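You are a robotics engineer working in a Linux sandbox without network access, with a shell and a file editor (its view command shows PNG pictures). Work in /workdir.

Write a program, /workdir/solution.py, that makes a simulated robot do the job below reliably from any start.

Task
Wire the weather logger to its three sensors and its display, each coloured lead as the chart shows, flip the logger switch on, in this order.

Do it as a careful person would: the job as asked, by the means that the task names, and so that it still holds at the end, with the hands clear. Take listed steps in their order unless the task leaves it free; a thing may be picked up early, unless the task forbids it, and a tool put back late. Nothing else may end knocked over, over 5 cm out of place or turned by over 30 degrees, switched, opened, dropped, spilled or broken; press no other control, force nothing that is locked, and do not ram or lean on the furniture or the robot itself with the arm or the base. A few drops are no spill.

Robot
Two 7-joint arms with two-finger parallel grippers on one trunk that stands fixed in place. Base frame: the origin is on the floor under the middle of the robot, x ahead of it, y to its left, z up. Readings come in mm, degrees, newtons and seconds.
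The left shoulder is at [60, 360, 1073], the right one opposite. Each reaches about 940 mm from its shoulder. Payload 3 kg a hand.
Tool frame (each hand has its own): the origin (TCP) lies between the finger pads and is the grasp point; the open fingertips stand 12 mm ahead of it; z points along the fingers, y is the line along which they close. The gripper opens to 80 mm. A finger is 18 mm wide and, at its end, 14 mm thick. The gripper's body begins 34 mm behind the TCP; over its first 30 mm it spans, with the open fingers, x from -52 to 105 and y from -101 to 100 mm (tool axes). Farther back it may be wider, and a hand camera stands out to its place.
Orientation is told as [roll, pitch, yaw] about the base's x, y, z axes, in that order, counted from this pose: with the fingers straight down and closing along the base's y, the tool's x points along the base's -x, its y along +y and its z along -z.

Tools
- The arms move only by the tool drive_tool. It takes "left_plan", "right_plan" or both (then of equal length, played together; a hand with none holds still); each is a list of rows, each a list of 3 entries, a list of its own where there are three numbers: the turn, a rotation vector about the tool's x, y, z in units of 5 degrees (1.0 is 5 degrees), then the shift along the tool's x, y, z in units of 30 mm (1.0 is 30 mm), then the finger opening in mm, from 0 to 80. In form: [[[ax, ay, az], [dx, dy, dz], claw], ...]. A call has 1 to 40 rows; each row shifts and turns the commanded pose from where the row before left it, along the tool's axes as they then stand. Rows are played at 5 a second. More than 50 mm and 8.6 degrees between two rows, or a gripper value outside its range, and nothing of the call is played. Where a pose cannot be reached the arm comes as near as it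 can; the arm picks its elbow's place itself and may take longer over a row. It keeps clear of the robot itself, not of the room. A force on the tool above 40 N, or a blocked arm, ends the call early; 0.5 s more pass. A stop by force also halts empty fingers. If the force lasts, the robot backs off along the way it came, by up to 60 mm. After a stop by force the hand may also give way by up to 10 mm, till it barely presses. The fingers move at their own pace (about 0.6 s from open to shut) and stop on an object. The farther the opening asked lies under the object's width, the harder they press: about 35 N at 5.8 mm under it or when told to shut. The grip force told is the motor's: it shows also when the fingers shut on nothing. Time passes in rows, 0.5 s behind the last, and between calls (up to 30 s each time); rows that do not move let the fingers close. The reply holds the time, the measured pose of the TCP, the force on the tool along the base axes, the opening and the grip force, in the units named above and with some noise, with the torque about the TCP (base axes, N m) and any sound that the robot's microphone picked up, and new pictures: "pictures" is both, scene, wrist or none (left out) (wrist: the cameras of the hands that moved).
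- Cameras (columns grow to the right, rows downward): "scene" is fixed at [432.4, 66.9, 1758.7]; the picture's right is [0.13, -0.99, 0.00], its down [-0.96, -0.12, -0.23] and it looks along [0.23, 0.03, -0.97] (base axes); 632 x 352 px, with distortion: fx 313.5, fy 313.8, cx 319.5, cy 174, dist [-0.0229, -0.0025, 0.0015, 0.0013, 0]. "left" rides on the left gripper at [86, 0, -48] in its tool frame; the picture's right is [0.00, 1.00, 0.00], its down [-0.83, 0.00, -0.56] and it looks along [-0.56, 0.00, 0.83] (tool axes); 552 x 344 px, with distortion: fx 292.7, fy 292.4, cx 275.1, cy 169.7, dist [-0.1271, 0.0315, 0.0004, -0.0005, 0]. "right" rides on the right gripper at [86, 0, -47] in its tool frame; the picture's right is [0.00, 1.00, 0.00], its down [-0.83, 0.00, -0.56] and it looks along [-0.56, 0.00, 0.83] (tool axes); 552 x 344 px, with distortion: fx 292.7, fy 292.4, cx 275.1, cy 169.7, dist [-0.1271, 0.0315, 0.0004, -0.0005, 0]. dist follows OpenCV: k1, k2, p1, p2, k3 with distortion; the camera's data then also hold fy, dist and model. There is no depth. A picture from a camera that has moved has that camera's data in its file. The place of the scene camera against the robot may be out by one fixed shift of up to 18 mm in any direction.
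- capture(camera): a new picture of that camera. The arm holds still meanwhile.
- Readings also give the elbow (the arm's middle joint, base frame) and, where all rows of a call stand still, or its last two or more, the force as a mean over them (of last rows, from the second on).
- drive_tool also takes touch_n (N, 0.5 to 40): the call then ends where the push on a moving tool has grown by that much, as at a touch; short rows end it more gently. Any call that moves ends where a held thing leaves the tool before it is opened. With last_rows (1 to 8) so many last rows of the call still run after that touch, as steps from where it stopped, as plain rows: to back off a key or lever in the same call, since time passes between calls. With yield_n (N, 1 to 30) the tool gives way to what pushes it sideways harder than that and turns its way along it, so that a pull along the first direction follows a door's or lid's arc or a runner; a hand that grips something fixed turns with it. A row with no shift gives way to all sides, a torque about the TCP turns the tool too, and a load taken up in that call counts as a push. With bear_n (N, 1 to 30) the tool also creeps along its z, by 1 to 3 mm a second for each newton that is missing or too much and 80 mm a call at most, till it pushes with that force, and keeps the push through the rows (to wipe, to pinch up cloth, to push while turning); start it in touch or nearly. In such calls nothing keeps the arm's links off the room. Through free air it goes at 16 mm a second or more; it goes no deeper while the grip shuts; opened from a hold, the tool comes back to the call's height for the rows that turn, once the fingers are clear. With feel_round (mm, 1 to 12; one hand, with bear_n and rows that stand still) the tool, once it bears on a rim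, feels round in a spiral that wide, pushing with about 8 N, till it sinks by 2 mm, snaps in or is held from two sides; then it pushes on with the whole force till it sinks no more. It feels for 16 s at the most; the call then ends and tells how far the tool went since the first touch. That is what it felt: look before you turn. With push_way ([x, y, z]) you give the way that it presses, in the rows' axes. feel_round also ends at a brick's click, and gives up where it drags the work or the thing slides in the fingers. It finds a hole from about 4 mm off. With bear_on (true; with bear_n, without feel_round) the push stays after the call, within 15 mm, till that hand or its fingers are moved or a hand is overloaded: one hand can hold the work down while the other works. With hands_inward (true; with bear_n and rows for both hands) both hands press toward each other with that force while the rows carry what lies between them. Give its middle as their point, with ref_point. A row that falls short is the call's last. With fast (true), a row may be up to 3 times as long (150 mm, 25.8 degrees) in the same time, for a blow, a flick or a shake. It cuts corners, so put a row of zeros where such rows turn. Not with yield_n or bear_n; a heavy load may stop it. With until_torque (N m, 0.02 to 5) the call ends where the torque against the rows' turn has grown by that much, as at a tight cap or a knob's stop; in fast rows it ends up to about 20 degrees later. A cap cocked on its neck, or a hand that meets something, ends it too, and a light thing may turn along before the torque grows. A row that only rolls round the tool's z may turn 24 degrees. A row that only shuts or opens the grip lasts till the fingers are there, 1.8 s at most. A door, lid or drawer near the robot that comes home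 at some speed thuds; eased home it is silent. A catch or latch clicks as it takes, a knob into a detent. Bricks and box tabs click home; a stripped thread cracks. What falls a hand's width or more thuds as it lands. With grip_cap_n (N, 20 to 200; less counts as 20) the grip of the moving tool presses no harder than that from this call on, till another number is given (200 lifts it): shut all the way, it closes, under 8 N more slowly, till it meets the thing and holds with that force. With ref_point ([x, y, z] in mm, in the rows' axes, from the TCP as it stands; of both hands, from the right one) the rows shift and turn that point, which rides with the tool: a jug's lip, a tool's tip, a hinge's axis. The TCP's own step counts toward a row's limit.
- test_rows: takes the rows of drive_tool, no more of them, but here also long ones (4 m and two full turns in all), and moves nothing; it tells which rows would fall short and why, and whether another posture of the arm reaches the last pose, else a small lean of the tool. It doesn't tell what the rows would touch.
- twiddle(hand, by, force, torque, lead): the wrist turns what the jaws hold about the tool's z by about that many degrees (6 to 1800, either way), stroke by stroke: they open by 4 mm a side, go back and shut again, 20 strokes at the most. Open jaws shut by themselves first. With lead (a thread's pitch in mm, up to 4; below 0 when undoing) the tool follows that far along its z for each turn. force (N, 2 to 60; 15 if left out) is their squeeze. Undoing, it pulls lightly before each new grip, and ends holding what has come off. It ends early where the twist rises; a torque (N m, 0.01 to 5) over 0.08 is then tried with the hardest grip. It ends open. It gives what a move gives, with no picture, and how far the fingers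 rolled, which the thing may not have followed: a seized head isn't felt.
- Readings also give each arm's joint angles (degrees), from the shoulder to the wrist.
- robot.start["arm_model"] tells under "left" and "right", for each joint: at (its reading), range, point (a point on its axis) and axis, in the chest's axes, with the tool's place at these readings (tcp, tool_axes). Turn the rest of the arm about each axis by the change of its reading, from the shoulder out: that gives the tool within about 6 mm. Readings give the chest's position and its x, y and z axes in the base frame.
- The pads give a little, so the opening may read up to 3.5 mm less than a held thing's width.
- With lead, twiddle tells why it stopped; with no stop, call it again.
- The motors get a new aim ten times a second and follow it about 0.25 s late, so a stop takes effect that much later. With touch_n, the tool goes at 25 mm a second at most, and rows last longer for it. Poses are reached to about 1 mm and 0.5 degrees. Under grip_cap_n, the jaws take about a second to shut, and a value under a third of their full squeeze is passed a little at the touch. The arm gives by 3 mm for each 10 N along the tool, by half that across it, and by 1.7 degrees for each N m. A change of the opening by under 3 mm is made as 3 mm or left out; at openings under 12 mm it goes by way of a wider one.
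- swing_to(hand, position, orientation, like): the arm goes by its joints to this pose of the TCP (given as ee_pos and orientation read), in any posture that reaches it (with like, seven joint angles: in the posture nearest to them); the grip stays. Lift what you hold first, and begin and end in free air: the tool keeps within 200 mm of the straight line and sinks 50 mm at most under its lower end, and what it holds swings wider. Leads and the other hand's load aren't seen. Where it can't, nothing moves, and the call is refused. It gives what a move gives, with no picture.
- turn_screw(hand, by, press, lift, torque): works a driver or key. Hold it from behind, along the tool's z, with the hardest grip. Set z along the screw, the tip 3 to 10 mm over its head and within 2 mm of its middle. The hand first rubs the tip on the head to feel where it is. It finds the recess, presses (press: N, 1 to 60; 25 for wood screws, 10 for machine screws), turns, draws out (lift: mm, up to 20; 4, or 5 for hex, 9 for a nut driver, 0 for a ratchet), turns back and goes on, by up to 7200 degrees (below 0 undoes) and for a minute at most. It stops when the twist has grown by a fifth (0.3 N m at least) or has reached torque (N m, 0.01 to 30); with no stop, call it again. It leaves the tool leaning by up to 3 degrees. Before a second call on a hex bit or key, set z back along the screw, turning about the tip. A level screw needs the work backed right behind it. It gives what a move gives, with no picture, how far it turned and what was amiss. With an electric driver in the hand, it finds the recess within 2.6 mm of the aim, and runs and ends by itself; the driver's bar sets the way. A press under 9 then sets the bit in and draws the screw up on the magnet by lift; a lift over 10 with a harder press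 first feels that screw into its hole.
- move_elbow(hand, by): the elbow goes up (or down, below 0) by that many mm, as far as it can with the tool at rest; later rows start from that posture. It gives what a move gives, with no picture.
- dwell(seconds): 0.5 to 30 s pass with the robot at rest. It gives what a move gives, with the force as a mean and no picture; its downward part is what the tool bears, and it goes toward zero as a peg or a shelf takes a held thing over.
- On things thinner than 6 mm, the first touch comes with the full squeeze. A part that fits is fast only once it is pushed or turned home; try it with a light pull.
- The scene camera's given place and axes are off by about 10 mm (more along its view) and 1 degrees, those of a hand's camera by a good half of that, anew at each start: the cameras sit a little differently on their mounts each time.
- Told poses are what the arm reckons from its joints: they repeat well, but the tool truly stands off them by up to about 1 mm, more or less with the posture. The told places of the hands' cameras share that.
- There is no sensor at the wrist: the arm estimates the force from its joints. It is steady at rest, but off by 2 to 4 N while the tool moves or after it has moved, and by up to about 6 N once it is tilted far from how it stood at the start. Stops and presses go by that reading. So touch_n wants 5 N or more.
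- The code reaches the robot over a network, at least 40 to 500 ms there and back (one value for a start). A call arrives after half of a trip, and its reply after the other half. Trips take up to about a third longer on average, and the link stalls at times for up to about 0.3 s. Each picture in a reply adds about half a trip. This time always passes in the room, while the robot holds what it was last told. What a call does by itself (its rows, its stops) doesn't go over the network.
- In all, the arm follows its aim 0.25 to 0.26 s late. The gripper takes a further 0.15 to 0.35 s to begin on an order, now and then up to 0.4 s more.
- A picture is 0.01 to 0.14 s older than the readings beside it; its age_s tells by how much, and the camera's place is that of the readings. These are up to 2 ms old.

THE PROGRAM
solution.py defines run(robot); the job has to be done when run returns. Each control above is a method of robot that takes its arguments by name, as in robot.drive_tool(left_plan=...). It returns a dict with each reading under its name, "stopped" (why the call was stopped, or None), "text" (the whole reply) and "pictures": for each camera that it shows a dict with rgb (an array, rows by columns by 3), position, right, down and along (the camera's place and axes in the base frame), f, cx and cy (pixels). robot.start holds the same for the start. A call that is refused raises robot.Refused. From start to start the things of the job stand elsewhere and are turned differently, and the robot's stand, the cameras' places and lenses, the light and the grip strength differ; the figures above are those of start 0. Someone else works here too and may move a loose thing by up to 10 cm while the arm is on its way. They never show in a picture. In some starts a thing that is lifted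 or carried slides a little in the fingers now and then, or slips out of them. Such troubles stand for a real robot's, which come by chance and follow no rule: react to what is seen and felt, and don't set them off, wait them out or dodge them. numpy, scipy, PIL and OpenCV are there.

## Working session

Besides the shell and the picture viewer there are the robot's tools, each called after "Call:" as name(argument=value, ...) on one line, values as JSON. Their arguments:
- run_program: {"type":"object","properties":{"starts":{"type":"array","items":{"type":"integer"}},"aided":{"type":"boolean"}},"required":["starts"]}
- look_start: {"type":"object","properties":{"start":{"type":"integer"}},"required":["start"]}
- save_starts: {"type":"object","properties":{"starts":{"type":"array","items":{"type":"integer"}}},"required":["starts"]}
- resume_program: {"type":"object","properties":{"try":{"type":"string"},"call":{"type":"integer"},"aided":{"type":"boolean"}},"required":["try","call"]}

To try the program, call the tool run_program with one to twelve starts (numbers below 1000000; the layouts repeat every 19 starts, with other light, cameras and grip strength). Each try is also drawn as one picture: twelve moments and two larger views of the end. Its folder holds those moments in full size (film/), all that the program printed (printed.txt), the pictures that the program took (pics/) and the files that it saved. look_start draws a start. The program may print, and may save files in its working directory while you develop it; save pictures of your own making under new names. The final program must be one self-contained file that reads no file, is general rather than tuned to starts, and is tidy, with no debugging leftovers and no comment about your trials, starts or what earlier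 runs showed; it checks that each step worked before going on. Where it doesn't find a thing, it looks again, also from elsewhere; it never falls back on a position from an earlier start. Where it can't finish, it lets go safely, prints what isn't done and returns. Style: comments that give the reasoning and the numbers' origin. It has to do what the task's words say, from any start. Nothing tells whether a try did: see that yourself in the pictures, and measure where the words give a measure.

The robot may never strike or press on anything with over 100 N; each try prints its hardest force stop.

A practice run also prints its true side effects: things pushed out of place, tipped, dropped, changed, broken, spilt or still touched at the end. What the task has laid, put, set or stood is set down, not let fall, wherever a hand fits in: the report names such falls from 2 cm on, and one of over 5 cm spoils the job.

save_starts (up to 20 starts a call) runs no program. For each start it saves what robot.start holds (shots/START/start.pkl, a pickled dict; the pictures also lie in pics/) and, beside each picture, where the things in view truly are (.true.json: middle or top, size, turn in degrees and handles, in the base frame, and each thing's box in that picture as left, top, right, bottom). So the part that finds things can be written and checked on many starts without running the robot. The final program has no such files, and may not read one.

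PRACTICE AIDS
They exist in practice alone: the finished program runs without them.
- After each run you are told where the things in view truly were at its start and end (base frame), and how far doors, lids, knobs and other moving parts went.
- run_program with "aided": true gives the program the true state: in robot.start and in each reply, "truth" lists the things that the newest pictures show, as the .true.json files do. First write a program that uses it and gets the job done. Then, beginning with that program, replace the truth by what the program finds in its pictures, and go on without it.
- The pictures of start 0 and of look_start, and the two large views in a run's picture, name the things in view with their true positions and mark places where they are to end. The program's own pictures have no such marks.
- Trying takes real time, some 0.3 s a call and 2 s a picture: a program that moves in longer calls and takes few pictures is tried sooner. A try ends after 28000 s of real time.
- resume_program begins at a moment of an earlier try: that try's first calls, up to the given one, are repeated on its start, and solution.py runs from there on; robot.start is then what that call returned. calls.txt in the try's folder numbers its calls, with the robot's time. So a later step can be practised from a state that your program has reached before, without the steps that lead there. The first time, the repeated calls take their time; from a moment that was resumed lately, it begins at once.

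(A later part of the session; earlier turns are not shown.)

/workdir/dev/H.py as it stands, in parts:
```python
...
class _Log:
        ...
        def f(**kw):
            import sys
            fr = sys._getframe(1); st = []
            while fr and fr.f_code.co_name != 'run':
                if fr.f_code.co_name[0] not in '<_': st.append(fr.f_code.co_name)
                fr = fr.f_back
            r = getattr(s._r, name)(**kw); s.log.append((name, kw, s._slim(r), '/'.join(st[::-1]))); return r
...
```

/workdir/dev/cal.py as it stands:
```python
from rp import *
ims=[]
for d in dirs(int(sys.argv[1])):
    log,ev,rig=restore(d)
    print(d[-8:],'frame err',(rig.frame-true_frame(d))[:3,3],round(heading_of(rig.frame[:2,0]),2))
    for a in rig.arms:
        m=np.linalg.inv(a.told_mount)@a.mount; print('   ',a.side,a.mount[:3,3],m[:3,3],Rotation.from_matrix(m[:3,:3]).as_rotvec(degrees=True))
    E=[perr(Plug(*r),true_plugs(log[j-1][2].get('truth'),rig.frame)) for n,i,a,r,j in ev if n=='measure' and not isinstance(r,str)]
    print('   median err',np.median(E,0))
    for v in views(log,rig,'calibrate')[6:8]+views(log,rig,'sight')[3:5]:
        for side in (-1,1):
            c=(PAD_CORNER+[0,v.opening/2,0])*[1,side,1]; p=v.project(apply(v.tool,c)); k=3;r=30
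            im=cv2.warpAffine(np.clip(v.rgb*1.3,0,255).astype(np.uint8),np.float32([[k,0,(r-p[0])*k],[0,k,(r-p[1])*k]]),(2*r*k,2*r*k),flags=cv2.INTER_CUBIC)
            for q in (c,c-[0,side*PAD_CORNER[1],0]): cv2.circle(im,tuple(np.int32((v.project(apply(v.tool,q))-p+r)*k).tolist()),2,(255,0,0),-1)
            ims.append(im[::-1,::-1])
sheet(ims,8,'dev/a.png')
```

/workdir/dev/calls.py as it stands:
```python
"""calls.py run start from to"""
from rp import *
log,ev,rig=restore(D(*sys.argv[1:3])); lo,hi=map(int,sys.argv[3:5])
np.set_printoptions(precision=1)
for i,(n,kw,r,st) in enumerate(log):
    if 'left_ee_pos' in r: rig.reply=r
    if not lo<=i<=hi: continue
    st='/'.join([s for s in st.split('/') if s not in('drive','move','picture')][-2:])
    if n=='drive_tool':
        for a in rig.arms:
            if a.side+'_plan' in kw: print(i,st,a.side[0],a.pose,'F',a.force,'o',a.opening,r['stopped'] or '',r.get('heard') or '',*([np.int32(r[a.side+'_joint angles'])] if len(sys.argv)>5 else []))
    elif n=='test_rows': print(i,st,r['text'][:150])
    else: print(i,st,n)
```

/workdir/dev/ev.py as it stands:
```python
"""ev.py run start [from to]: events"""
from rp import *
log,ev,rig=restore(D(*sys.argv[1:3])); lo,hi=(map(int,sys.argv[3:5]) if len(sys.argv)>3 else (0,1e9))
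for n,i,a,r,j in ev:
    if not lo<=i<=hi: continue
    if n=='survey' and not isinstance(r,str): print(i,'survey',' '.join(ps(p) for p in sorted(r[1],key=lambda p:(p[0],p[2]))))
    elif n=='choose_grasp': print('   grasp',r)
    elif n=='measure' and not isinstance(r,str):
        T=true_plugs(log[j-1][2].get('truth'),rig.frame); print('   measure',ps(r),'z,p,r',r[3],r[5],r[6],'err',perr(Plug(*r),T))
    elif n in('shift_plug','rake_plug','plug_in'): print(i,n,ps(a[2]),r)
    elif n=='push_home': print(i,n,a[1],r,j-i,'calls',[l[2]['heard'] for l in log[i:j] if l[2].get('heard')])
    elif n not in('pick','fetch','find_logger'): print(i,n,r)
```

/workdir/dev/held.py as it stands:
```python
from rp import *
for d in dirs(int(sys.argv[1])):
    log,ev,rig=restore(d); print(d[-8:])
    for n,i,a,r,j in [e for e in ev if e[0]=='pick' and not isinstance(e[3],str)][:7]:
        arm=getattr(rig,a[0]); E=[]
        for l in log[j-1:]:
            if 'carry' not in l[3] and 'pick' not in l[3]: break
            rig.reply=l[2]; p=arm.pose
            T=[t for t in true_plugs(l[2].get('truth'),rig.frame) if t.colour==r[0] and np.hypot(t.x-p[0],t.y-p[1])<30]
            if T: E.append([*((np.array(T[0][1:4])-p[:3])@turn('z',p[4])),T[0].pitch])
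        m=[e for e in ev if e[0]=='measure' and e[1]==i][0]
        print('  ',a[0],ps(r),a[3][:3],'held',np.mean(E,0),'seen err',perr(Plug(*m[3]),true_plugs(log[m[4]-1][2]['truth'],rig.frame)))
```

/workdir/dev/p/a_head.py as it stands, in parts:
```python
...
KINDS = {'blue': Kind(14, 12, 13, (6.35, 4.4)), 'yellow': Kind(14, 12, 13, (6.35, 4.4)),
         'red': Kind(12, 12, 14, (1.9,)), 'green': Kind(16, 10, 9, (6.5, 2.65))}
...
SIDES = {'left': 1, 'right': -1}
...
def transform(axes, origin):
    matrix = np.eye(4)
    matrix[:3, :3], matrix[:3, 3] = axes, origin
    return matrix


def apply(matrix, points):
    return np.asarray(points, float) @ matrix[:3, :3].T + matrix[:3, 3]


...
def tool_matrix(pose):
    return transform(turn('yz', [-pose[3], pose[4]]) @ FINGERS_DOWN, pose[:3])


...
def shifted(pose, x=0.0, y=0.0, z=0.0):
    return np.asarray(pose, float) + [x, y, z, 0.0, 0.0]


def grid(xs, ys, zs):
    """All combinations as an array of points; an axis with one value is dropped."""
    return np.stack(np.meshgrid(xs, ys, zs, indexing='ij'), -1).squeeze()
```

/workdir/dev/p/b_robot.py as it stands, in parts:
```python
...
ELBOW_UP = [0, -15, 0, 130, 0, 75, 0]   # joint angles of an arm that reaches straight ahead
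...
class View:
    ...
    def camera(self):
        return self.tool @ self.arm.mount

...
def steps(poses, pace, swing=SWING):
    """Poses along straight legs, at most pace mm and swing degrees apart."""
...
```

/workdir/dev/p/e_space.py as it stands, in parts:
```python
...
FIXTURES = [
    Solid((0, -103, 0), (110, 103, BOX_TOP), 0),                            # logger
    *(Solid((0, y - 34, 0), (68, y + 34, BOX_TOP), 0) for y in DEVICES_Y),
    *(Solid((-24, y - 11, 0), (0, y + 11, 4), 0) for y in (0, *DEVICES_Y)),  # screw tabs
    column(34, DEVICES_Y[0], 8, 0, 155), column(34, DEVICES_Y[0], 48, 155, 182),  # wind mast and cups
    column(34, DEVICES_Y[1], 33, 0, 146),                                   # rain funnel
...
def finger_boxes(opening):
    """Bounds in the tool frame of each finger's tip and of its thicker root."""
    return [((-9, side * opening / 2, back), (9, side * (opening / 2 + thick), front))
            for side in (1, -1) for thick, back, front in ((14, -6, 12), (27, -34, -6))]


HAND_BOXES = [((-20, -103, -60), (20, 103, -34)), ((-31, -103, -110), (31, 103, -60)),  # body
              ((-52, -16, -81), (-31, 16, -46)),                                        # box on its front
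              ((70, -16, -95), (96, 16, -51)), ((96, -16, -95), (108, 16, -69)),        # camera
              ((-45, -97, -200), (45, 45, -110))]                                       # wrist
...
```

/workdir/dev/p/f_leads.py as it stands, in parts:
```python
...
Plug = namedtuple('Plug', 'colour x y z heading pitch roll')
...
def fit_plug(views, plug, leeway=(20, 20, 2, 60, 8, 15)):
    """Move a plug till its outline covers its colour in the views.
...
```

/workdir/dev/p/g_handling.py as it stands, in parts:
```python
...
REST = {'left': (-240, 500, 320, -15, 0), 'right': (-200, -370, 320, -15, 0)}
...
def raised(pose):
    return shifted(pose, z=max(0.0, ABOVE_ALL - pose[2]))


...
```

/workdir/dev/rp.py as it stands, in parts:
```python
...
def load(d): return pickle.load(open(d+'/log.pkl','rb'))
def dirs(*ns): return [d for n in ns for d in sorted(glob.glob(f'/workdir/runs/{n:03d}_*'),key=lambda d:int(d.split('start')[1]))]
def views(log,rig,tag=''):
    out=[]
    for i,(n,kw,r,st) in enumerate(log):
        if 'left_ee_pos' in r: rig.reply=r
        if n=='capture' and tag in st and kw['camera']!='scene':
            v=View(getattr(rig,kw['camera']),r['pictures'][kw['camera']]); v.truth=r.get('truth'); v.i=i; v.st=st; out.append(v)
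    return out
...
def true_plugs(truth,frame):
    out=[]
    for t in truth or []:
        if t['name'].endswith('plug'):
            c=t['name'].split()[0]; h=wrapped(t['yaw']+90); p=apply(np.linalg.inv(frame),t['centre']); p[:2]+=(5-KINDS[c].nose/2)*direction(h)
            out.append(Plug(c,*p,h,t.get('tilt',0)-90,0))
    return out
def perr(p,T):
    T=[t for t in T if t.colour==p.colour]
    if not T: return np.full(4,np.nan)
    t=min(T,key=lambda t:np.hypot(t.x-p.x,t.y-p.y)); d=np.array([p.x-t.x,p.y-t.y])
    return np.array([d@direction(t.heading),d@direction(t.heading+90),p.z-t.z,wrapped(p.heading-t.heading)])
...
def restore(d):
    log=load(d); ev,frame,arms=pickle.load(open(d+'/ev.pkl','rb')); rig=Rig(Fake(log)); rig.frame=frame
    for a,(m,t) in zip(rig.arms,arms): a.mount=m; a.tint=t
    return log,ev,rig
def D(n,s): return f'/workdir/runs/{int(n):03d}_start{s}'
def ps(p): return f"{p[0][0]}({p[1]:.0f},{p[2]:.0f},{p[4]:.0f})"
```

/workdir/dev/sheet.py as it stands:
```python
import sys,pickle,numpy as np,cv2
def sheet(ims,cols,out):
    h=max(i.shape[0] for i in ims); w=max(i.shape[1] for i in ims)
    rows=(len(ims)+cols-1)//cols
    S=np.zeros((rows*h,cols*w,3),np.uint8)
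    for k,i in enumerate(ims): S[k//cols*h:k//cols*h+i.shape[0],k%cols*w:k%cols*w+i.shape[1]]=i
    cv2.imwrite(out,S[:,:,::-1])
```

Call:
run_program(starts=[3,5,7], aided=true)

```text
start 3: the program crashed; ended at 338 s after 174 calls; force stops 0; side effects: none; picture: runs/010_start3/film.png
truly, at the start (base frame, mm): blue lead middle [422.0, 26.0, 733.0]; blue plug middle [475.0, 222.0, 736.0], turned -15.0 degrees; blue plug middle [370.0, -171.0, 736.0], turned 165.0 degrees; red lead middle [503.0, 10.0, 733.0]; red plug middle [516.0, 213.0, 736.0], turned -4.0 degrees; red plug middle [489.0, -194.0, 736.0], turned 176.0 degrees; yellow lead middle [557.0, 79.0, 733.0]; yellow plug middle [555.0, 282.0, 736.0], turned 0.0 degrees; yellow plug middle [558.0, -125.0, 736.0], turned -180.0 degrees; green lead middle [598.0, 50.0, 733.0]; green plug middle [598.0, 252.0, 735.0], turned 0.0 degrees; green plug middle [598.0, -151.0, 735.0], turned 180.0 degrees; logger switch middle [677.0, -10.0, 815.0], slid to 0.0 (shut 0.0, open 22.0)
truly, at the end (base frame, mm): blue lead middle [365.0, 609.0, 733.0]; blue plug middle [370.0, 405.0, 736.0], turned -177.0 degrees; red lead middle [424.0, 555.0, 733.0]; red plug middle [419.0, 351.0, 736.0], turned 179.0 degrees; yellow lead middle [506.0, 183.0, 745.0]; yellow plug middle [434.0, 369.0, 736.0], turned 14.0 degrees; yellow plug middle [638.0, 57.0, 775.0], turned -90.0 degrees; green lead middle [598.0, 50.0, 733.0]; green plug middle [598.0, 252.0, 735.0], turned 0.0 degrees; green plug middle [598.0, -151.0, 735.0], turned 180.0 degrees; logger switch middle [677.0, -10.0, 815.0], slid to 0.0 (shut 0.0, open 22.0)
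truly, parts that move: logger switch slides from 0 (shut) to 22 (open) mm: 0 at the start, 0 to 0 on the way, 0 at the end
Trying again: the hand was stopped while carrying the yellow plug
Trying again: the left hand did not get to its place
Trying again: the left hand did not get to its place
Trying again: the left hand did not get to its place
Trying again: the left hand did not get to its place
Trying again: the left hand did not get to its place
Trying again: the left hand did not get to its place
Trying again: the left hand did not get to its place
Trying again: the left hand did not get to its place
Trying again: the left hand did not get to its place
Not done: the yellow lead could not be wired
Traceback (most recent call last):
  File "solution.py", line 1108, in run
    try: _run(LOG)
         ~~~~^^^^^
  File "solution.py", line 1061, in run
    go_over(arm, REST[arm.side])
    ~~~~~~~^^^^^^^^^^^^^^^^^^^^^
  File "solution.py", line 679, in go_over
    raise Trouble(f'the {arm.side} hand did not get to its place')
<run_path>.Trouble: the left hand did not get to its place

start 5: the program crashed; ended at 441 s after 258 calls; force stops 0; side effects: none; picture: runs/010_start5/film.png
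truly, at the start (base frame, mm): blue lead middle [466.0, -47.0, 733.0]; blue plug middle [450.0, 156.0, 736.0], turned 4.0 degrees; blue plug middle [481.0, -250.0, 736.0], turned -176.0 degrees; red lead middle [513.0, -82.0, 733.0]; red plug middle [513.0, 122.0, 736.0], turned 0.0 degrees; red plug middle [513.0, -286.0, 736.0], turned -180.0 degrees; yellow lead middle [555.0, -68.0, 733.0]; yellow plug middle [559.0, 135.0, 736.0], turned -1.0 degrees; yellow plug middle [551.0, -272.0, 736.0], turned 179.0 degrees; green lead middle [599.0, -41.0, 733.0]; green plug middle [604.0, 160.0, 735.0], turned -2.0 degrees; green plug middle [593.0, -242.0, 735.0], turned 178.0 degrees; logger switch middle [677.0, -110.0, 815.0], slid to 0.0 (shut 0.0, open 22.0)
truly, at the end (base frame, mm): blue lead middle [371.0, 508.0, 733.0]; blue plug middle [362.0, 711.0, 736.0], turned 0.0 degrees; blue plug middle [386.0, 305.0, 736.0], turned -174.0 degrees; red lead middle [426.0, 453.0, 733.0]; red plug middle [419.0, 249.0, 736.0], turned 177.0 degrees; yellow lead middle [424.0, 89.0, 733.0]; yellow plug middle [436.0, 284.0, 736.0], turned -10.0 degrees; yellow plug middle [523.0, -43.0, 736.0], turned -90.0 degrees; green lead middle [599.0, -41.0, 733.0]; green plug middle [604.0, 160.0, 735.0], turned -2.0 degrees; green plug middle [593.0, -242.0, 735.0], turned 178.0 degrees; logger switch middle [677.0, -110.0, 815.0], slid to 0.0 (shut 0.0, open 22.0)
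truly, parts that move: logger switch slides from 0 (shut) to 22 (open) mm: 0 at the start, 0 to 0 on the way, 0 at the end
Trying again: the yellow plug did not go into its socket
Trying again: the left hand did not get to its place
Trying again: the left hand did not get to its place
Trying again: the left hand did not get to its place
Trying again: the left hand did not get to its place
Trying again: the left hand did not get to its place
Trying again: the left hand did not get to its place
Trying again: the left hand did not get to its place
Trying again: the left hand did not get to its place
Trying again: the left hand did not get to its place
Not done: the yellow lead could not be wired
Traceback (most recent call last):
  File "solution.py", line 1108, in run
    try: _run(LOG)
         ~~~~^^^^^
  File "solution.py", line 1061, in run
    go_over(arm, REST[arm.side])
    ~~~~~~~^^^^^^^^^^^^^^^^^^^^^
  File "solution.py", line 679, in go_over
    raise Trouble(f'the {arm.side} hand did not get to its place')
<run_path>.Trouble: the left hand did not get to its place

start 7: the program crashed; ended at 408 s after 204 calls; force stops 0; side effects: none; picture: runs/010_start7/film.png
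truly, at the start (base frame, mm): blue lead middle [557.0, 77.0, 733.0]; blue plug middle [545.0, 280.0, 736.0], turned 3.0 degrees; blue plug middle [569.0, -127.0, 736.0], turned -177.0 degrees; red lead middle [599.0, 136.0, 733.0]; red plug middle [592.0, 340.0, 736.0], turned 2.0 degrees; red plug middle [606.0, -67.0, 736.0], turned -178.0 degrees; yellow lead middle [652.0, 96.0, 733.0]; yellow plug middle [652.0, 300.0, 736.0], turned 0.0 degrees; yellow plug middle [652.0, -107.0, 736.0], turned -180.0 degrees; green lead middle [691.0, 76.0, 733.0]; green plug middle [683.0, 278.0, 735.0], turned 2.0 degrees; green plug middle [697.0, -125.0, 735.0], turned -178.0 degrees; logger switch middle [777.0, 40.0, 815.0], slid to 0.0 (shut 0.0, open 22.0)
truly, at the end (base frame, mm): blue lead middle [470.0, 661.0, 733.0]; blue plug middle [485.0, 458.0, 736.0], turned -174.0 degrees; red lead middle [526.0, 604.0, 733.0]; red plug middle [521.0, 400.0, 736.0], turned 179.0 degrees; yellow lead middle [607.0, 233.0, 745.0]; yellow plug middle [536.0, 420.0, 736.0], turned 13.0 degrees; yellow plug middle [738.0, 107.0, 775.0], turned -90.0 degrees; green lead middle [654.0, 659.0, 733.0]; green plug middle [646.0, 458.0, 735.0], turned 177.0 degrees; logger switch middle [777.0, 40.0, 815.0], slid to 0.0 (shut 0.0, open 22.0)
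truly, parts that move: logger switch slides from 0 (shut) to 22 (open) mm: 0 at the start, 0 to 0 on the way, 0 at the end
Trying again: the left hand did not get to its place
Trying again: the left hand did not get to its place
Trying again: the left hand did not get to its place
Trying again: the left hand did not get to its place
Trying again: the left hand did not get to its place
Trying again: the left hand did not get to its place
Trying again: the left hand did not get to its place
Trying again: the left hand did not get to its place
Trying again: the left hand did not get to its place
Not done: the yellow lead could not be wired
Traceback (most recent call last):
  File "solution.py", line 1108, in run
    try: _run(LOG)
         ~~~~^^^^^
  File "solution.py", line 1061, in run
    go_over(arm, REST[arm.side])
    ~~~~~~~^^^^^^^^^^^^^^^^^^^^^
  File "solution.py", line 679, in go_over
    raise Trouble(f'the {arm.side} hand did not get to its place')
<run_path>.Trouble: the left hand did not get to its place
```

```bash
cd /workdir; python3 dev/cal.py 10; python3 dev/ev.py 10 3 88 170 | grep -v survey; python3 dev/calls.py 10 3 105 168 j | cut -c1-190 | grep -v "look\|settle"
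```

```text
0_start3 frame err [ 0.07 -0.38 -0.55] 0.01
    left [ 87.57  -7.16 -54.5 ] [-5.65  1.88 -6.82] [-0.38 -0.62 -0.28]
    right [ 90.31  -3.26 -51.37] [-2.65 -1.89 -5.96] [-0.79 -0.38  0.26]
   median err [ 1.09  0.22 -2.83 -0.21]
0_start5 frame err [-0.54 -0.09 -0.13] 0.16
    left [ 86.11   3.4  -48.47] [3.1  1.67 0.2 ] [-0.57 -0.   -0.17]
    right [ 81.68   6.18 -36.92] [ 6.51 -1.52 11.53] [ 0.06  0.75 -0.5 ]
   median err [ 1.    0.22 -1.52  0.17]
0_start7 frame err [-0.4   1.    0.37] 0.17
    left [ 80.43   6.28 -39.92] [ 4.75 -0.72  8.97] [-0.14 -0.05  0.11]
    right [ 90.33   2.98 -46.11] [ 2.13 -4.51 -1.56] [-0.17  0.29  0.08]
   median err [ 1.06 -0.27 -1.17  0.23]
93 shift_plug y(-94,247,89) False
   grasp None
93 rake_plug y(-94,247,89) True
   measure y(-93,248,91) z,p,r 3.04 1.04 -25.64 err [-0.11 -2.07 -3.51  0.58]
104 shift_plug y(-142,242,108) EXC the hand was stopped while carrying the yellow plug
   grasp ['left', [0, 5, 0, 1.5, 12]]
   measure y(-143,243,108) z,p,r 4.52 -1.28 0.16 err [ 0.73  0.23 -2.03 -0.21]
129 shift_plug g(-49,220,88) False
   grasp None
129 rake_plug g(-49,220,88) False
133 plug_in y(-143,377,-89) True
   grasp ['left', [0, 32, 8, 1.4, 12]]
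   measure y(-143,372,-89) z,p,r 3.5 3.6 -1.24 err [ 3.84  0.22 -3.05 -0.91]
146 push_home yellow None 7 calls ['snap']
105 travel/go_over l [-140.8  242.1   94.2    5.1  107.8] F [-0.4  1.9  0.8] o 26.0   [-112  -24  129  142   30   28   99]
107 pick/measure l [-143.1  243.5   39.5    4.7  107.8] F [-0.1  0.   1.1] o 26.0   [-120  -32  140  139   44   24   89]
109 shift_plug/pick l [-143.2  243.5   14.5    5.2  107.9] F [-1.8  1.1  0.8] o 26.0   [-123  -36  144  137   48   22   87]
114 pick/grip l [-143.5  243.6   14.     5.2  107.4] F [-0.8 -0.6  0.4] o 13.2   [-123  -36  144  137   48   22   86]
115 shift_plug/carry l [-141.9  241.6   36.2    5.2  107.9] F [ 0.2  1.1 -2.1] o 13.2   [-119  -33  139  138   45   24   89]
116 shift_plug/carry l [-154.1  380.    36.     4.6   90.2] F [ 0.1  1.1 -0.9] o 13.2   [-136  -32  140  142   52   19   48]
117 shift_plug/carry l [-152.4  778.2   37.6    5.4   89.6] F [-0.2  0.8 -0.7] o 13.2   [-163  -83  107  104   87   65    3]
118 attempt/back_off l [-152.6  778.3   37.6    5.4   89.6] F [-0.2  0.8 -0.8] o 13.2   [-163  -82  107  104   87   65    3]
119 attempt/back_off l [-153.   778.9   16.7    5.4   89.6] F [-0.6  0.4  0.2] o 13.2   [-163  -86  108  103   90   66    3]
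120 let_go/grip l [-153.   778.8   16.8    5.4   89.6] F [-0.5  0.4  0.4] o 22.0   [-163  -86  108  103   90   66    3]
121 back_off/let_go l [-153.1  779.1   46.9    5.4   89.6] F [ 0.   0.7 -1.1] o 22.0   [-162  -84  105  104   88   68    3]
122 attempt/back_off l [-152.8  779.2  225.1    5.4   89.6] F [-0.4  0.4 -2. ] o 22.0   [-159  -74   89  105   74   80    5]
123 travel/go_over l [-238.9  500.2  321.5  -15.1    0.1] F [-0.7  1.9  0.2] o 22.0   [-109  -67   67  134   44   94  -68]
125 rest/straighten swing_to
126 travel/go_over r [-240.7    0.4  320.   -14.8   -0.1] F [0.5 0.3 0.2] o 50.0   [ 13   3  31 116   8  71  42]
128 rest/go_over r [-198.9 -370.1  318.9  -14.8    0.1] F [0.1 0.3 0. ] o 50.0   [ -4 -16   6 137   2  73   0]
130 travel/go_over r [-240.9   -0.3  320.8  -15.3   -0. ] F [ 0.8  1.  -0.3] o 50.0   [ 15   3  30 116   9  71  41]
132 rest/go_over r [-199.1 -370.3  320.5  -15.2   -0. ] F [ 1.1  1.3 -1.4] o 50.0   [ -6 -16   8 137   3  74   0]
133 choose_grasp/reaches every row is in reach
134 travel/go_over l [-144.2  385.1   95.4   32.1  -88.5] F [-0.3  0.8 -0.3] o 26.4   [  20   21  -35  136   58   53 -150]
136 pick/measure l [-142.   378.7   41.6   32.2  -89.3] F [-0.6 -0.7  1.3] o 26.4   [  17   29  -30  133   66   51 -157]
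138 plug_in/pick l [-143.1  379.4   16.6   31.6  -88.6] F [-1.8  0.9 -0.4] o 26.4   [  16   33  -28  132   69   50 -159]
140 pick/grip l [-143.   379.5   16.4   32.   -88.9] F [-0.9 -0.6  0.6] o 13.2   [  16   34  -29  132   70   51 -160]
141 plug_in/carry l [-143.   384.9   63.8   32.   -88.9] F [-1.   0.8 -2.2] o 13.2   [  18   26  -32  134   63   52 -155]
142 plug_in/carry l [-239.2  233.4   63.9   31.9  -89.5] F [-1.1  1.5  1.4] o 13.2   [  32   13  -22  154   80   36 -154]
143 plug_in/carry l [-218.9   25.1   64.3   32.    -0.2] F [-1.1  2.4 -0.1] o 13.2   [  93   42  -41  122  164   -7 -101]
144 plug_in/carry l [-107.7   25.7   64.1   32.2   -0. ] F [-2.5  2.3  0.4] o 13.2   [ 67  44 -24 107 141 -13 -90]
145 plug_in/carry l [-46.   25.7  56.   32.    0.2] F [-0.6  1.8 -2.1] o 13.2   [ 51  49 -12  94 135 -18 -94]
146 plug_in/push_home l [-38.9  24.7  55.5  32.    0.2] F [-1.7  1.2  0. ] o 13.2   [ 49  49 -10  92 135 -19 -95]
151 plug_in/push_home l [-28.8  25.1  55.5  32.    0.3] F [-4.   2.8 -0.6] o 13.2   [ 46  50  -8  90 134 -21 -96]
152 plug_in/push_home l [-18.   24.6  55.8  31.4   0.1] F [-22.9   6.5   2.9] o 13.2  snap [ 42  52  -3  86 133 -24 -99]
153 plug_in/grip l [-18.   24.6  55.8  31.4  -0. ] F [-2.8  2.  -0.2] o 26.4   [ 42  52  -3  86 133 -24 -99]
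154 wire_lead/plug_in l [-35.8  25.1  95.5  31.8  -0. ] F [-0.8  0.5 -2.1] o 26.4   [ 43  44  -3  93 132 -24 -97]
155 travel/go_over l [-36.8  26.4 223.5  32.5   0.1] F [-0.6  0.7 -1. ] o 26.4   [  50   34  -18   88  163  -32 -130]
156 travel/go_over l [-55.7  69.8 230.4  29.1  -0.1] F [-1.3  0.5  0.2] o 26.4   [  45   28  -14   96  164  -32 -134]
157 travel/go_over l [-65.6  91.8 233.3  27.4  -0.1] F [-0.2  1.5 -0.3] o 26.4   [  41   24  -12  100  164  -32 -137]
158 travel/go_over l [-75.9 112.9 235.4  25.9  -0. ] F [-0.2  1.9 -0.8] o 26.4   [  37   21   -9  103  164  -32 -139]
159 travel/go_over l [-81.  124.3 236.7  25.5  -0.3] F [-1.8  1.2  1.1] o 26.4   [  36   20   -9  105  164  -32 -140]
160 travel/go_over l [-86.3 137.2 237.9  24.4  -0.1] F [-1.3  0.6  0.2] o 26.4   [  33   19   -7  107  164  -32 -142]
161 travel/go_over l [-91.8 147.2 239.3  23.8  -0. ] F [-1.1  1.5 -0.5] o 26.4   [  30   17   -5  108  164  -32 -143]
162 travel/go_over l [-97.  158.5 239.7  23.3  -0. ] F [-1.6  1.8  0.4] o 26.4   [  28   16   -3  110  164  -32 -144]
163 travel/go_over l [-101.9  169.5  240.7   22.9   -0.1] F [-1.1  1.7 -1. ] o 26.4   [  25   15   -2  112  164  -32 -145]
164 travel/go_over l [-107.2  179.9  241.1   22.3   -0.1] F [-1.7  0.7 -0.9] o 26.4   [  23   14    0  113  164  -32 -146]
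165 travel/go_over l [-112.7  191.3  241.4   21.9   -0.2] F [ 0.3  0.8 -1.1] o 26.4   [  20   12    1  115  164  -32 -147]
166 travel/go_over l [-117.4  201.9  241.9   21.3   -0. ] F [-1.3 -0.3 -1.6] o 26.4   [  13   11    6  116  164  -32 -148]
167 travel/go_over l [-119.4  206.1  242.2   20.9   -0.2] F [ 0.2  1.6 -0.3] o 26.4   [  13   11    6  116  164  -32 -148]
168 travel/go_over l [-124.8  216.5  242.    20.3   -0.1] F [-0.3 -0.2  0.6] o 26.4   [   7   10   11  118  164  -32 -150]
```

```bash
cd /workdir; cat > dev/kin.py <<'E'
from rp import *
ST=pickle.load(open('/workdir/shots/0/start.pkl','rb')); CH=np.array(ST['chest position'])
def rot(a,t):
    K=np.array([[0,-a[2],a[1]],[a[2],0,-a[0]],[-a[1],a[0],0]]); return np.eye(3)+np.sin(t)*K+(1-np.cos(t))*K@K
def fk(side,q):
    m=ST['arm_model'][side]; T=np.eye(4); P=[];A=[]
    for p,a,at,v in zip(np.array(m['point'])+CH,np.array(m['axis']),m['at'],q):
        a=a/np.linalg.norm(a); P.append(apply(T,p)); A.append(T[:3,:3]@a); R=rot(a,np.radians(v-at)); T=T@transform(R,p-R@p)
    return T@transform(np.array(m['tool_axes']).T,np.array(m['tcp'])+CH),np.array(P),np.array(A)
def ik(side,q,T):
    lo,hi=np.array(ST['arm_model'][side]['range']).T; q=np.array(q,float)
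    for _ in range(40):
        M,P,A=fk(side,q); e=np.r_[(T[:3,3]-M[:3,3])/1000,Rotation.from_matrix(T[:3,:3]@M[:3,:3].T).as_rotvec()*.3]
        if np.linalg.norm(e)<2e-4: break
        J=np.r_[np.cross(A,M[:3,3]-P).T/1000,A.T*.3]
        for _ in range(2):
            d=J.T@np.linalg.solve(J@J.T+1e-4*np.eye(6),e); bad=((q<=lo)&(d<0))|((q>=hi)&(d>0)); J[:,bad]=0
        q=np.clip(q+np.degrees(d)*min(1,.15/np.abs(d).max()),lo,hi)
    return q,np.linalg.norm(e)*1000
def follow(side,q,frame,poses):
    out=[]
    for a,b in zip(poses,poses[1:]):
        w=0
        for p in steps([np.array(a,float),b],25): q,e=ik(side,q,frame@tool_matrix(p)); w=max(w,e)
        out.append((q,w))
    return out
if __name__=='__main__':
    log,ev,rig=restore(D(10,3)); prev=None
    for i in range(123,156):
        n,kw,r,st=log[i]
        if 'left_plan' in kw and n=='drive_tool' or n=='swing_to':
            rig.reply=r; p=rig.left.pose; q=r['left_joint angles']
            if prev and n!='swing_to' and np.abs(p-prev[0]).max()>10:
                way=[prev[0],raised(prev[0]),raised(p),p] if 'go_over' in st else [prev[0],p]
                print(i,np.int32(q),np.int32(follow('left',prev[1],rig.frame,way)[-1][0]))
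            prev=p,q
E
python3 dev/kin.py; python3 dev/calls.py 10 3 0 60 j | grep " l \|swing" | sed 's/F \[[^]]*\]//' | grep -v settle | head -22; grep -c . runs/010_start3/calls.txt; python3 - <<'E'
import pickle
l=pickle.load(open('/workdir/runs/010_start3/log.pkl','rb'))
print(l[125][2]['text'][:420], l[123][2]['time'])
E
```

```text
134 [  20   21  -35  136   58   53 -150] [  22   21  -37  136   59   53 -151]
136 [  17   29  -30  133   66   51 -157] [  18   30  -31  133   67   52 -157]
138 [  16   33  -28  132   69   50 -159] [  16   33  -28  132   70   50 -159]
141 [  18   26  -32  134   63   52 -155] [  18   26  -33  134   63   52 -155]
142 [  32   13  -22  154   80   36 -154] [  32   13  -22  154   81   36 -155]
143 [  93   42  -41  122  164   -7 -101] [  93   42  -40  122  163   -8 -100]
144 [ 67  44 -24 107 141 -13 -90] [  68   45  -28  105  157  -12 -107]
145 [ 51  49 -12  94 135 -18 -94] [ 51  49 -12  94 137 -18 -96]
152 [ 42  52  -3  86 133 -24 -99] [ 42  52  -3  86 134 -23 -99]
154 [ 43  44  -3  93 132 -24 -97] [ 44  45  -4  92 133 -24 -98]
155 [  50   34  -18   88  163  -32 -130] [  51   34  -18   88  164  -33 -130]
1 look_both/move_both l [-199.9  137.7  340.7    9.9    0.3]  o 80.0   [ 10 -25  16 146   3  49  23]
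4 look_both/move_both l [-144.5  152.9  418.8   35.   -15.4]  o 80.0   [ 12 -30   9 149   1  25   5]
7 look_both/move_both l [-184.   154.1  438.5   35.   -14.9]  o 80.0   [ 14 -39   9 152   2  30   7]
10 look_both/move_both l [-143.1  143.5  148.3   22.2   -0.2]  o 80.0   [-25  11  40 145 -71  12  82]
13 look_both/move_both l [-95.  274.  113.6  21.7   0.1]  o 80.0   [-32  19  28 139 -83   6  74]
16 look_both/move_both l [-94.2  13.1 114.2  22.1   0.1]  o 80.0   [ -8  31  39 124 -75  29  91]
19 look_both/move_both l [-326.7  182.6   93.8  -21.8   -0.1]  o 80.0   [-65  26  80 159 -28  42  44]
22 look_both/move_both l [-346.9  211.    94.   -22.1   -0.2]  o 80.0   [-77  25  87 164 -30  42  41]
25 rest/go_over l [-241.2  500.9  319.9  -15.1    0.1]  o 80.0   [-123   54  114  134  -44   94   15]
26 rest/straighten swing_to
37 rest/straighten swing_to
38 travel/go_over l [-56.   24.7  59.5  32.1  -0.3]  o 50.0   [ 25  35   0 115 -93  13 115]
39 sight_sockets l [-55.   24.7  60.6  32.1  -0.2]  o 50.0   [ 25  35   0 115 -92  13 114]
41 sight_sockets l [-55.   75.7  59.6  32.    0.1]  o 50.0   [  10   34   10  119 -104   15  118]
43 sight_sockets l [-55.9 149.9  60.3  32.1   0.3]  o 50.0   [  -9   33   23  123 -115   18  119]
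45 sight_sockets l [-55.  232.3  59.7  32.   -0.1]  o 50.0   [ -30   35   33  126 -125   18  114]
47 travel/go_over l [-238.6  498.7  320.7  -15.     0.2]  o 50.0   [-42 -18  17 138  -1  72 -25]
53 travel/go_over l [-174.8  189.4   94.5    5.1   73.9]  o 26.0   [-102  -20  128  147   29   23   74]
55 pick/measure l [-175.5  189.9   39.6    4.7   75.2]  o 26.0   [-115  -29  144  144   42   17   65]
57 shift_plug/pick l [-175.7  189.4   14.     5.2   74.7]  o 26.0   [-120  -33  150  142   47   14   61]
174
time: 253.6
left_ee_pos: [411.3, 532.2, 1051.0]
left_orientation: [-0.1, 15.0, 0.3]
left_ft_force: [-1.1, 0.8, 1.4]
left_torque: [-0.15, -0.15, 0.16]
left_opening: 22.0
left_gripper_force: 0.2
left_joint angles: [-9.6, -18.1, -13.1, 138.5, -9.7, 73.5, -17.3]
left_elbow: [36.0, 374.9, 1397.9]
right_ee_pos: [450.7, -338.2, 1047.5]
right_orientation: [0.3, 15.3, 0.1]
right_ft_force: [-0.7, 0.6, -1.2]
right_torque: [-0.1 249.5
```

```bash
cd /workdir; python3 dev/calls.py 10 3 128 130; cat > dev/k2.py <<'E'
from kin import *
from multiprocessing import Pool
HAND=np.concatenate([grid(*(np.linspace(a, b, int(abs(b - a) / 25) + 2) for a, b in zip(*box))).reshape(-1, 3) for box in HAND_BOXES + finger_boxes(30)])
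def gap(points):
    least=1e9
    for low, high, radius in FIXTURES:
        out = np.maximum(np.maximum(low - points, points - high), 0)
        least = min(least, np.hypot(np.maximum(np.hypot(*out.T[:2]) - radius, 0), out[:, 2]).min())
    return least
def swing_gap(side,q0,q1,frame):
    g=[];dev=[]
    for t in np.linspace(0,1,20):
        M,P,A=fk(side,q0+(q1-q0)*t); M=np.linalg.inv(frame)@M; pts=apply(M,HAND); g.append(min(gap(pts),pts[:,2].min()))
    return min(g)
def wire(x,y,h,sy,mid=None):
    return [(x,y,16,32,h),(x,y,64,32,h),*([(min(x,-240),sy+200,64,32,-90)] if h<0 and y-sy>200 else []),(-218,sy,64,32,0),(-108,sy,64,32,0),(-21,sy,56,32,0),(-46,sy,96,32,0)]
def park(x,y,h,l): return [(x,y,14,5,h),(x,y,36,5,h),(min(x,l),380,36,5,90),(l,780,36,5,90)]
OPS={'parkB':('left',park(-200,180,80,-285)),'parkB2':('left',park(-220,260,95,-285)),'parkG':('left',park(-140,200,110,-90)),
'rake':('left',[(-35,200,20,33,0),(-127,200,20,33,0)]),
'y1':('left',wire(-143,383,-90,25)),'y2':('left',wire(-216,330,104,232)),'b1':('left',wire(-275,383,-90,75)),'b2':('left',wire(-260,370,115,150)),
'fetchG':('left',[(-105,375,14,5,-90),(-280,315,36,5,-90),(-280,-100,36,5,-60)]),
'r1':('right',wire(-280,-20,-60,-150)),'g1':('right',wire(-280,-100,-60,-232)),'r2':('right',wire(-240,150,110,-75)),'g2':('right',wire(-240,70,110,-25))}
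def job(a):
    name,fx,fy=a; side,way=OPS[name]; way=[np.array(p,float) for p in way]; frame=transform(np.eye(3),(fx,fy,730)); R=np.array(REST[side],float)
    qr,_=ik(side,ELBOW_UP,frame@tool_matrix(R))
    o=follow(side,qr,frame,[R,raised(way[0]),*way]); back=shifted(raised(way[-1]),x=min(0,-150-way[-1][0]))
    qb,eb=follow(side,o[-1][0],frame,[way[-1],back])[-1]
    return f"{name:7}{fx} {fy:4} err {max(e for _,e in o):4.0f} {np.int32(o[1][0])} {np.int32(o[-1][0])} back {eb:3.0f} swing gap {swing_gap(side,qb,qr,frame):.0f}"
if __name__=='__main__':
    for l in Pool().map(job,[(n,fx,fy) for n in OPS for fx,fy in ((650,-67),(650,82),(750,-67),(750,82))]): print(l)
E
nproc; time python3 dev/k2.py
```

```text
128 rest/go_over r [-198.9 -370.1  318.9  -14.8    0.1] F [0.1 0.3 0. ] o 50.0  
129 survey/look capture
130 travel/go_over r [-240.9   -0.3  320.8  -15.3   -0. ] F [ 0.8  1.  -0.3] o 50.0  
2
parkB  650  -67 err    0 [ 41  28  -7 140  -4  13 118] [-51  24   0 143 -20   8  58] back   0 swing gap 212
parkB  650   82 err    0 [ 15  24  -4 150 -27   6 119] [-69  36   9 119 -22  21  48] back   0 swing gap 212
parkB  750  -67 err    0 [ 25  35   0 122 -13  23 118] [-41  30   0 129 -12  16  60] back   0 swing gap 212
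parkB  750   82 err    0 [  8  31   1 133 -20  16 109] [-55  42   4 106 -12  28  48] back   0 swing gap 212
parkB2 650  -67 err    0 [-115  -29  151  146   45   14   89] [-164  -45  126  136   74   31   -7] back   0 swing gap 212
parkB2 650   82 err    0 [ 11  22 -10 155 -22   2 118] [-68  36   8 119 -20  21  47] back   0 swing gap 212
parkB2 750  -67 err    0 [ 39  32 -16 132  13  18 107] [-26  31 -12 129   9  16  44] back   0 swing gap 212
parkB2 750   82 err    0 [  1  28   0 138 -19  13 115] [-56  42   5 106 -14  28  50] back   0 swing gap 212
parkG  650  -67 err    0 [-104  -44  137  127   52   33  103] [-164  -58  128  108   62   43   19] back   0 swing gap 212
parkG  650   82 err   93 [-127  -35  146  137   44   21   90] [-164  -99   96   94   99   75    9] back  90 swing gap 214
parkG  750  -67 err    0 [ 58  49 -34 109  38  37 109] [ -1  56 -33  89  35  42  41] back   0 swing gap 209
parkG  750   82 err    0 [ 24  37 -14 121  10  25 113] [-32  66 -10  59   7  51  48] back   0 swing gap 212
rake   650  -67 err    0 [  -6   43   25  115 -115   23  118] [ -32   50   52  133 -126   45  119] back   0 swing gap 103
rake   650   82 err    0 [ -28   42   30  120 -132   18  118] [ -49   43   47  138 -140   32  118] back   0 swing gap 106
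rake   750  -67 err    0 [ 37  53 -24 104 -40  -7  69] [ 58  52 -40 123 -35 -19  75] back   0 swing gap 110
rake   750   82 err    0 [ 17  48 -12 116  -9 -16  21] [ 24  43 -16 133  -5 -28  21] back   0 swing gap 117
y1     650  -67 err    6 [  29   32  -28  134   78   48 -156] [  56   57  -18   69  164  -33 -118] back  14 swing gap 97
y1     650   82 err    0 [   8   35  -28  128   63   53 -161] [  50   40  -17  101  147  -15 -110] back   0 swing gap 103
y1     750  -67 err   72 [   0   37   -1  118   56   40 -140] [  45   66  -13   52  164  -33 -126] back  35 swing gap 107
y1     750   82 err    0 [ -13   40   -4  111   46   49 -144] [  31   54   -4   71  155  -28 -130] back   0 swing gap 116
y2     650  -67 err    0 [-96 -45 130 141  23  34 117] [-122  -35  136  133  -39  -14   68] back   0 swing gap 113
y2     650   82 err   33 [-120  -38  132  150    0   17  119] [-158  -27  161  143  -11  -22   19] back   0 swing gap 70
y2     750  -67 err    0 [-110  -50  133  124   16   41  117] [-149  -38  160  114  -42   -2   62] back   0 swing gap 115
y2     750   82 err   11 [-130  -44  136  132    0   27  115] [-164  -35  164  123  -25  -12   32] back   5 swing gap 120
b1     650  -67 err  134 [ 114  -37 -126  162   26    3 -132] [ 164  -50 -119  116   77  -33  -74] back 118 swing gap 117
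b1     650   82 err   69 [  98  -32 -135  154    7   22 -135] [ 164  -41 -130  125   72  -33  -65] back  40 swing gap 94
b1     750  -67 err   29 [  22   28  -21  140   78   43 -159] [  41   63  -11   56  164  -33 -130] back  16 swing gap 94
b1     750   82 err    0 [   0   30  -19  134   60   47 -162] [  26   49   -2   80  151  -23 -130] back   0 swing gap 100
b2     650  -67 err    0 [-93 -44 127 148  32  36 117] [-117  -36  142  128  -25   -6   62] back   0 swing gap 101
b2     650   82 err   15 [-123  -38  131  155    5   17  119] [-137  -30  150  140  -12  -18   33] back   0 swing gap 114
b2     750  -67 err    0 [-107  -50  129  131   25   42  117] [-138  -42  158  109  -25    1   54] back   0 swing gap 122
b2     750   82 err    0 [-131  -43  134  137    5   27  117] [-158  -37  162  116  -53   -6   65] back   0 swing gap 111
fetchG 650  -67 err    0 [   8   30   -1  135   22   14 -103] [ 79  40 -18 114  27  24 -19] back   0 swing gap 125
fetchG 650   82 err    0 [  -1   31   -7  133   27   18 -124] [ 72  28 -15 137  38  12 -38] back   0 swing gap 122
fetchG 750  -67 err    0 [  0  39   4 116   5  24 -91] [ 59  45  -7 101  12  29 -15] back   0 swing gap 141
fetchG 750   82 err    0 [ -10   40    0  113   10   27 -109] [ 53  33  -8 126  20  17 -32] back   0 swing gap 135
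r1     650  -67 err   11 [-75 -41 134 142   3  24 118] [-134  -31  148  139  -12  -17   35] back   0 swing gap 158
r1     650   82 err    0 [105  51 -43 117  11  43 118] [ 62  36 -36 126 -33  -4  69] back   0 swing gap 139
r1     750  -67 err    2 [ 86  44 -41 130  -5  25 115] [ 20  37 -15 114 -59  -4  71] back   0 swing gap 145
r1     750   82 err    0 [ 86  52 -35 105   0  44 119] [ 37  41 -16 106 -37   4  64] back   0 swing gap 148
g1     650  -67 err   31 [-79 -38 131 153  -3  13 119] [-155  -27  161  143   -8  -21   19] back   0 swing gap 98
g1     650   82 err    0 [-73 -45 134 131   9  33 116] [-120  -36  136  131  -45  -13   75] back   0 swing gap 147
g1     750  -67 err    6 [-97 -41 135 140 -12  16 116] [-164  -36  164  121  -32  -11   39] back   1 swing gap 158
g1     750   82 err    0 [ 85  46 -37 120  -5  34 119] [ 26  38 -14 111 -55   0  72] back   0 swing gap 149
r2     650  -67 err    0 [  40   37    9  120   74   23 -132] [  49   38  -18  107  142  -12 -107] back   0 swing gap 129
r2     650   82 err    0 [ 29  54  30 102  20  12 -84] [ 43  50   2  82 130 -32 -96] back   2 swing gap 119
r2     750  -67 err    0 [  20   46   21  109   42   23 -113] [ 59  48 -35 108  68   5 -26] back   0 swing gap 139
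r2     750   82 err    0 [ 23  63  31  85   5  24 -78] [ 75  63 -48  94  57  18   3] back   0 swing gap 126
g2     650  -67 err    0 [  47   31   -3  129   83   31 -144] [  51   42  -17   99  149  -17 -111] back   0 swing gap 130
g2     650   82 err   12 [  29   45   26  113   48   13 -110] [  57   58  -18   68  164  -33 -117] back  20 swing gap 118
g2     750  -67 err    0 [  20   39   15  117   53   27 -127] [  33   56   -5   68  156  -29 -131] back   0 swing gap 122
g2     750   82 err    0 [ 18  54  29 100  20  20 -93] [ 78  69 -53  87  57  25  10] back   0 swing gap 112
real	0m3.149s
user	0m5.662s
sys	0m0.130s
```

```bash
cd /workdir; cat > dev/k3.py <<'E'
from k2 import *
def wire(x,y,h,sy):
    return lambda m:[(x,y,16,32,h),(x,y,64,32,h),*([(min(x,-240),sy+200,64,m,-90)] if h<0 and y-sy>200 else [(x,y,64,m,h)]),(-200,sy,64,m,0),(-85,sy,64,32,0),(-21,sy,56,32,0),(-46,sy,96,32,0),(-46,sy,225,32,0)]
W={'y1':('left',wire(-143,383,-90,25)),'y2':('left',wire(-216,330,104,232)),'b1':('left',wire(-275,383,-90,75)),'b2':('left',wire(-260,370,115,150)),
'r1':('right',wire(-270,-60,-50,-150)),'g1':('right',wire(-270,-140,-50,-232)),'r2':('right',wire(-240,150,110,-75)),'g2':('right',wire(-240,70,110,-25))}
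for k in ('parkB','parkB2','parkG','rake','fetchG'): W[k]=(OPS[k][0],lambda m,k=k:OPS[k][1])
def job(a):
    name,mode=a; side,f=W[name]; out=[]; gs=[]
    for fx,fy in product((650,700,750),(-67,8,82)):
        frame=transform(np.eye(3),(fx,fy,730)); R=np.array(REST[side],float); s=''
        if mode=='far': R=np.array((-140,R[1],330,-34,0.))
        qr,_=ik(side,ELBOW_UP,frame@tool_matrix(R))
        for m in (12,0,32):
            way=[np.array(p,float) for p in f(m)]
            if mode!='swing': o=follow(side,qr,frame,[R,raised(way[0]),*way])
            else:
                top=shifted(way[0],z=80); q=follow(side,qr,frame,[R,np.array((-100,(360*SIDES[side]-fy),60,-10,0)),np.array((*top[:3],-10,top[4])),top])[-1][0]
                gs.append(swing_gap(side,qr,q,frame)); o=follow(side,q,frame,[top,*way])
            s+='.' if max(e for _,e in o)<1 else 'X'
        out.append(s)
    return f'{name:7}{mode:6}'+' '.join(out)+(f' gap {min(gs):.0f}' if gs else '')
if __name__=='__main__':
    for l in Pool().map(job,list(product(W,('cart','far','swing')))): print(l)
E
time python3 dev/k3.py
```

```text
y1     cart  ..X ..X ... ..X ..X ..X ..X ..X ..X
y1     far   ..X ..X ... ..X ..X ..X ..X ..X ..X
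y1     swing ..X ..X ... ..X ..X ..X ..X ..X ..X gap 81
y2     cart  ... ..X ..X ... ..X X.X ... ..X ..X
y2     far   ... ..X ..X ... ..X X.X ... XXX ...
y2     swing ... ..X ..X ... ..X ..X ... ... ... gap 56
b1     cart  ..X X.X X.X ..X ..X ... ..X ..X ..X
b1     far   ..X ... ... ..X ..X ... ..X ..X ..X
b1     swing ..X ... ... ..X ..X ... ..X ..X ..X gap 81
b2     cart  ... ... ..X ... ... ... ... ... ...
b2     far   ... ... ..X ... ... ... ... ... ...
b2     swing ... ... ..X ... ... ... ... ... ... gap 53
r1     cart  ..X ... ... ... ... ... XXX ... ...
r1     far   ..X ... ... ... ... ... XXX ... ...
r1     swing ..X ... ... ... ... ... ... ... ... gap 69
g1     cart  ..X ..X ... X.X ... ... ..X ... ...
g1     far   ..X ..X ... X.X ... ... ..X ... ...
g1     swing ..X ..X ... ..X ... ... ... ... ... gap 60
r2     cart  ... ... ..X ... ..X ..X ..X ..X ...
r2     far   ... ... ..X ... ..X ... ..X ..X ...
r2     swing ..X ... ... ... ..X ... ..X ... ... gap 36
g2     cart  ... ..X ..X ..X ..X ..X ..X ..X ...
g2     far   ... ..X ..X ..X ..X ..X ..X ..X ...
g2     swing ..X ..X ... ..X ..X ... ..X ... ... gap 52
parkB  cart  ... ... ... ... ... ... ... ... ...
parkB  far   ... ... ... ... ... ... ... ... ...
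parkB  swing ... ... ... ... ... ... ... ... ... gap 49
parkB2 cart  ... ... ... ... ... ... ... ... ...
parkB2 far   ... ... ... ... ... ... ... ... ...
parkB2 swing ... ... ... ... ... ... ... ... ... gap 81
parkG  cart  ... ... XXX ... ... ... ... ... ...
parkG  far   ... ... XXX ... ... ... ... ... ...
parkG  swing ... ... ... ... ... ... ... ... ... gap 11
rake   cart  ... ... ... ... ... XXX ... ... ...
rake   far   ... ... XXX ... ... XXX ... ... ...
rake   swing ... XXX XXX ... ... XXX ... ... ... gap 0
fetchG cart  ... ... ... ... ... ... ... ... ...
fetchG far   ... ... ... ... ... ... ... ... ...
fetchG swing ... ... ... ... ... ... ... ... ... gap 75
real	0m35.291s
user	1m7.344s
sys	0m0.176s
```

```bash
cd /workdir
cat > dev/v13.py <<'E'
from rp import *
for d in dirs(int(sys.argv[1])):
    log,ev,rig=restore(d); V=views(log,rig,'measure'); print(d[-7:],rig.frame[2,3]-730)
    for e in [e for e in ev if e[0]=='measure' and not isinstance(e[3],str)]:
        p=Plug(*e[3]); out=[]
        for v in [v for v in V if e[1]<=v.i<e[4]]:
            T=true_plugs(v.truth,rig.frame)
            q,o=fit_plug([v],p._replace(z=KINDS[p.colour].height/2+730-rig.frame[2,3],pitch=0,roll=0),(20,20,.01,60,.01,.01))
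            c=v.camera[:3,3]-p[1:4]; out+=[np.degrees(np.arctan2(np.hypot(*c[:2]),c[2])).round(),perr(q,T)[:2],round(o,2)]
        print('  ',ps(p),*out)
E
python3 dev/v13.py 10; python3 dev/held.py 10 | cut -c1-75
```

```text
_start3 -0.5512915617929366
   b(-176,190,75) 34.0 [0.06 0.24] 0.96 48.0 [-0.25  0.37] 0.96
   r(-134,181,86) 35.0 [-0.04 -0.12] 0.97 49.0 [-0.91 -0.54] 0.96
   y(-93,248,91) 38.0 [-0.24  0.3 ] 0.9
   y(-143,243,108) 35.0 [-0.76  0.03] 0.95 48.0 [-1.4   0.06] 0.93
   y(-143,372,-89) 52.0 [-0.62  0.07] 0.93 71.0 [-4.01 -0.44] 0.79
_start5 -0.13057885586192697
   b(-199,224,94) 35.0 [-0.1   0.35] 0.96 50.0 [-0.47  0.36] 0.95
   r(-136,189,90) 35.0 [-0.34  0.26] 0.95 50.0 [-0.57  0.3 ] 0.95
   y(-88,201,88) 38.0 [-0.11  0.81] 0.91
   y(-142,197,109) 35.0 [-0.96  0.44] 0.94 50.0 [-1.05  0.11] 0.95
   y(-147,375,-89) 51.0 [-1.13 -0.66] 0.93 73.0 [-2.71 -0.45] 0.91
_start7 0.36919130670924005
   b(-204,197,93) 35.0 [0.44 0.46] 0.95 51.0 [0.7 0.6] 0.96
   r(-157,258,92) 34.0 [1.53 0.23] 0.96 51.0 [0.66 0.35] 0.97
   y(-93,216,90) 41.0 [1.11 0.7 ] 0.94
   y(-142,212,107) 34.0 [ 0.42 -0.35] 0.95 51.0 [ 0.4 -0.1] 0.95
   g(-65,196,91) 36.0 [0.72 0.08] 0.9
   g(-140,181,119) 34.0 [1.08 0.09] 0.95 51.0 [0.84 0.06] 0.94
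   y(-145,375,-90) 50.0 [-0.53 -0.36] 0.94 74.0 [-0.27 -0.21] 0.91
0_start3
   left b(-176,190,75) [0, 5, 0] held [-1.17 -0.01 -7.62  0.  ] seen err [ 
   left r(-134,181,86) [0, 5, 0] held [-1.79 -0.02 -7.57  0.  ] seen err [ 
   left y(-143,243,108) [0, 5, 0] held [-1.16  0.19 -7.35 -0.25] seen err [
   left y(-143,372,-89) [0, 32, 8] held [ 4.73  0.01 -9.65  0.  ] seen err 
0_start5
   left b(-199,224,94) [0, 5, 0] held [-1.81 -0.4  -8.5   0.75] seen err [ 
   left r(-136,189,90) [0, 5, 0] held [-1.   -0.06 -8.5   0.  ] seen err [ 
   left y(-142,197,109) [0, 5, 0] held [-0.26 -0.26 -8.05  0.  ] seen err [
   left y(-147,375,-89) [0, 32, 8] held [  7.62   0.32 -10.28   0.  ] seen 
0_start7
   left b(-204,197,93) [0, 5, 0] held [-0.66 -0.54 -8.38  0.  ] seen err [ 
   left r(-157,258,92) [0, 5, 0] held [-2.56 -0.57 -8.83  0.  ] seen err [ 
   left y(-142,212,107) [0, 5, 0] held [-0.83 -0.06 -8.38  0.  ] seen err [
   left g(-140,181,119) [0, 5, 0] held [-2.28 -0.18 -9.58  0.  ] seen err [
   left y(-145,375,-90) [0, 32, 8] held [  7.85   0.01 -10.72   0.  ] seen 
```

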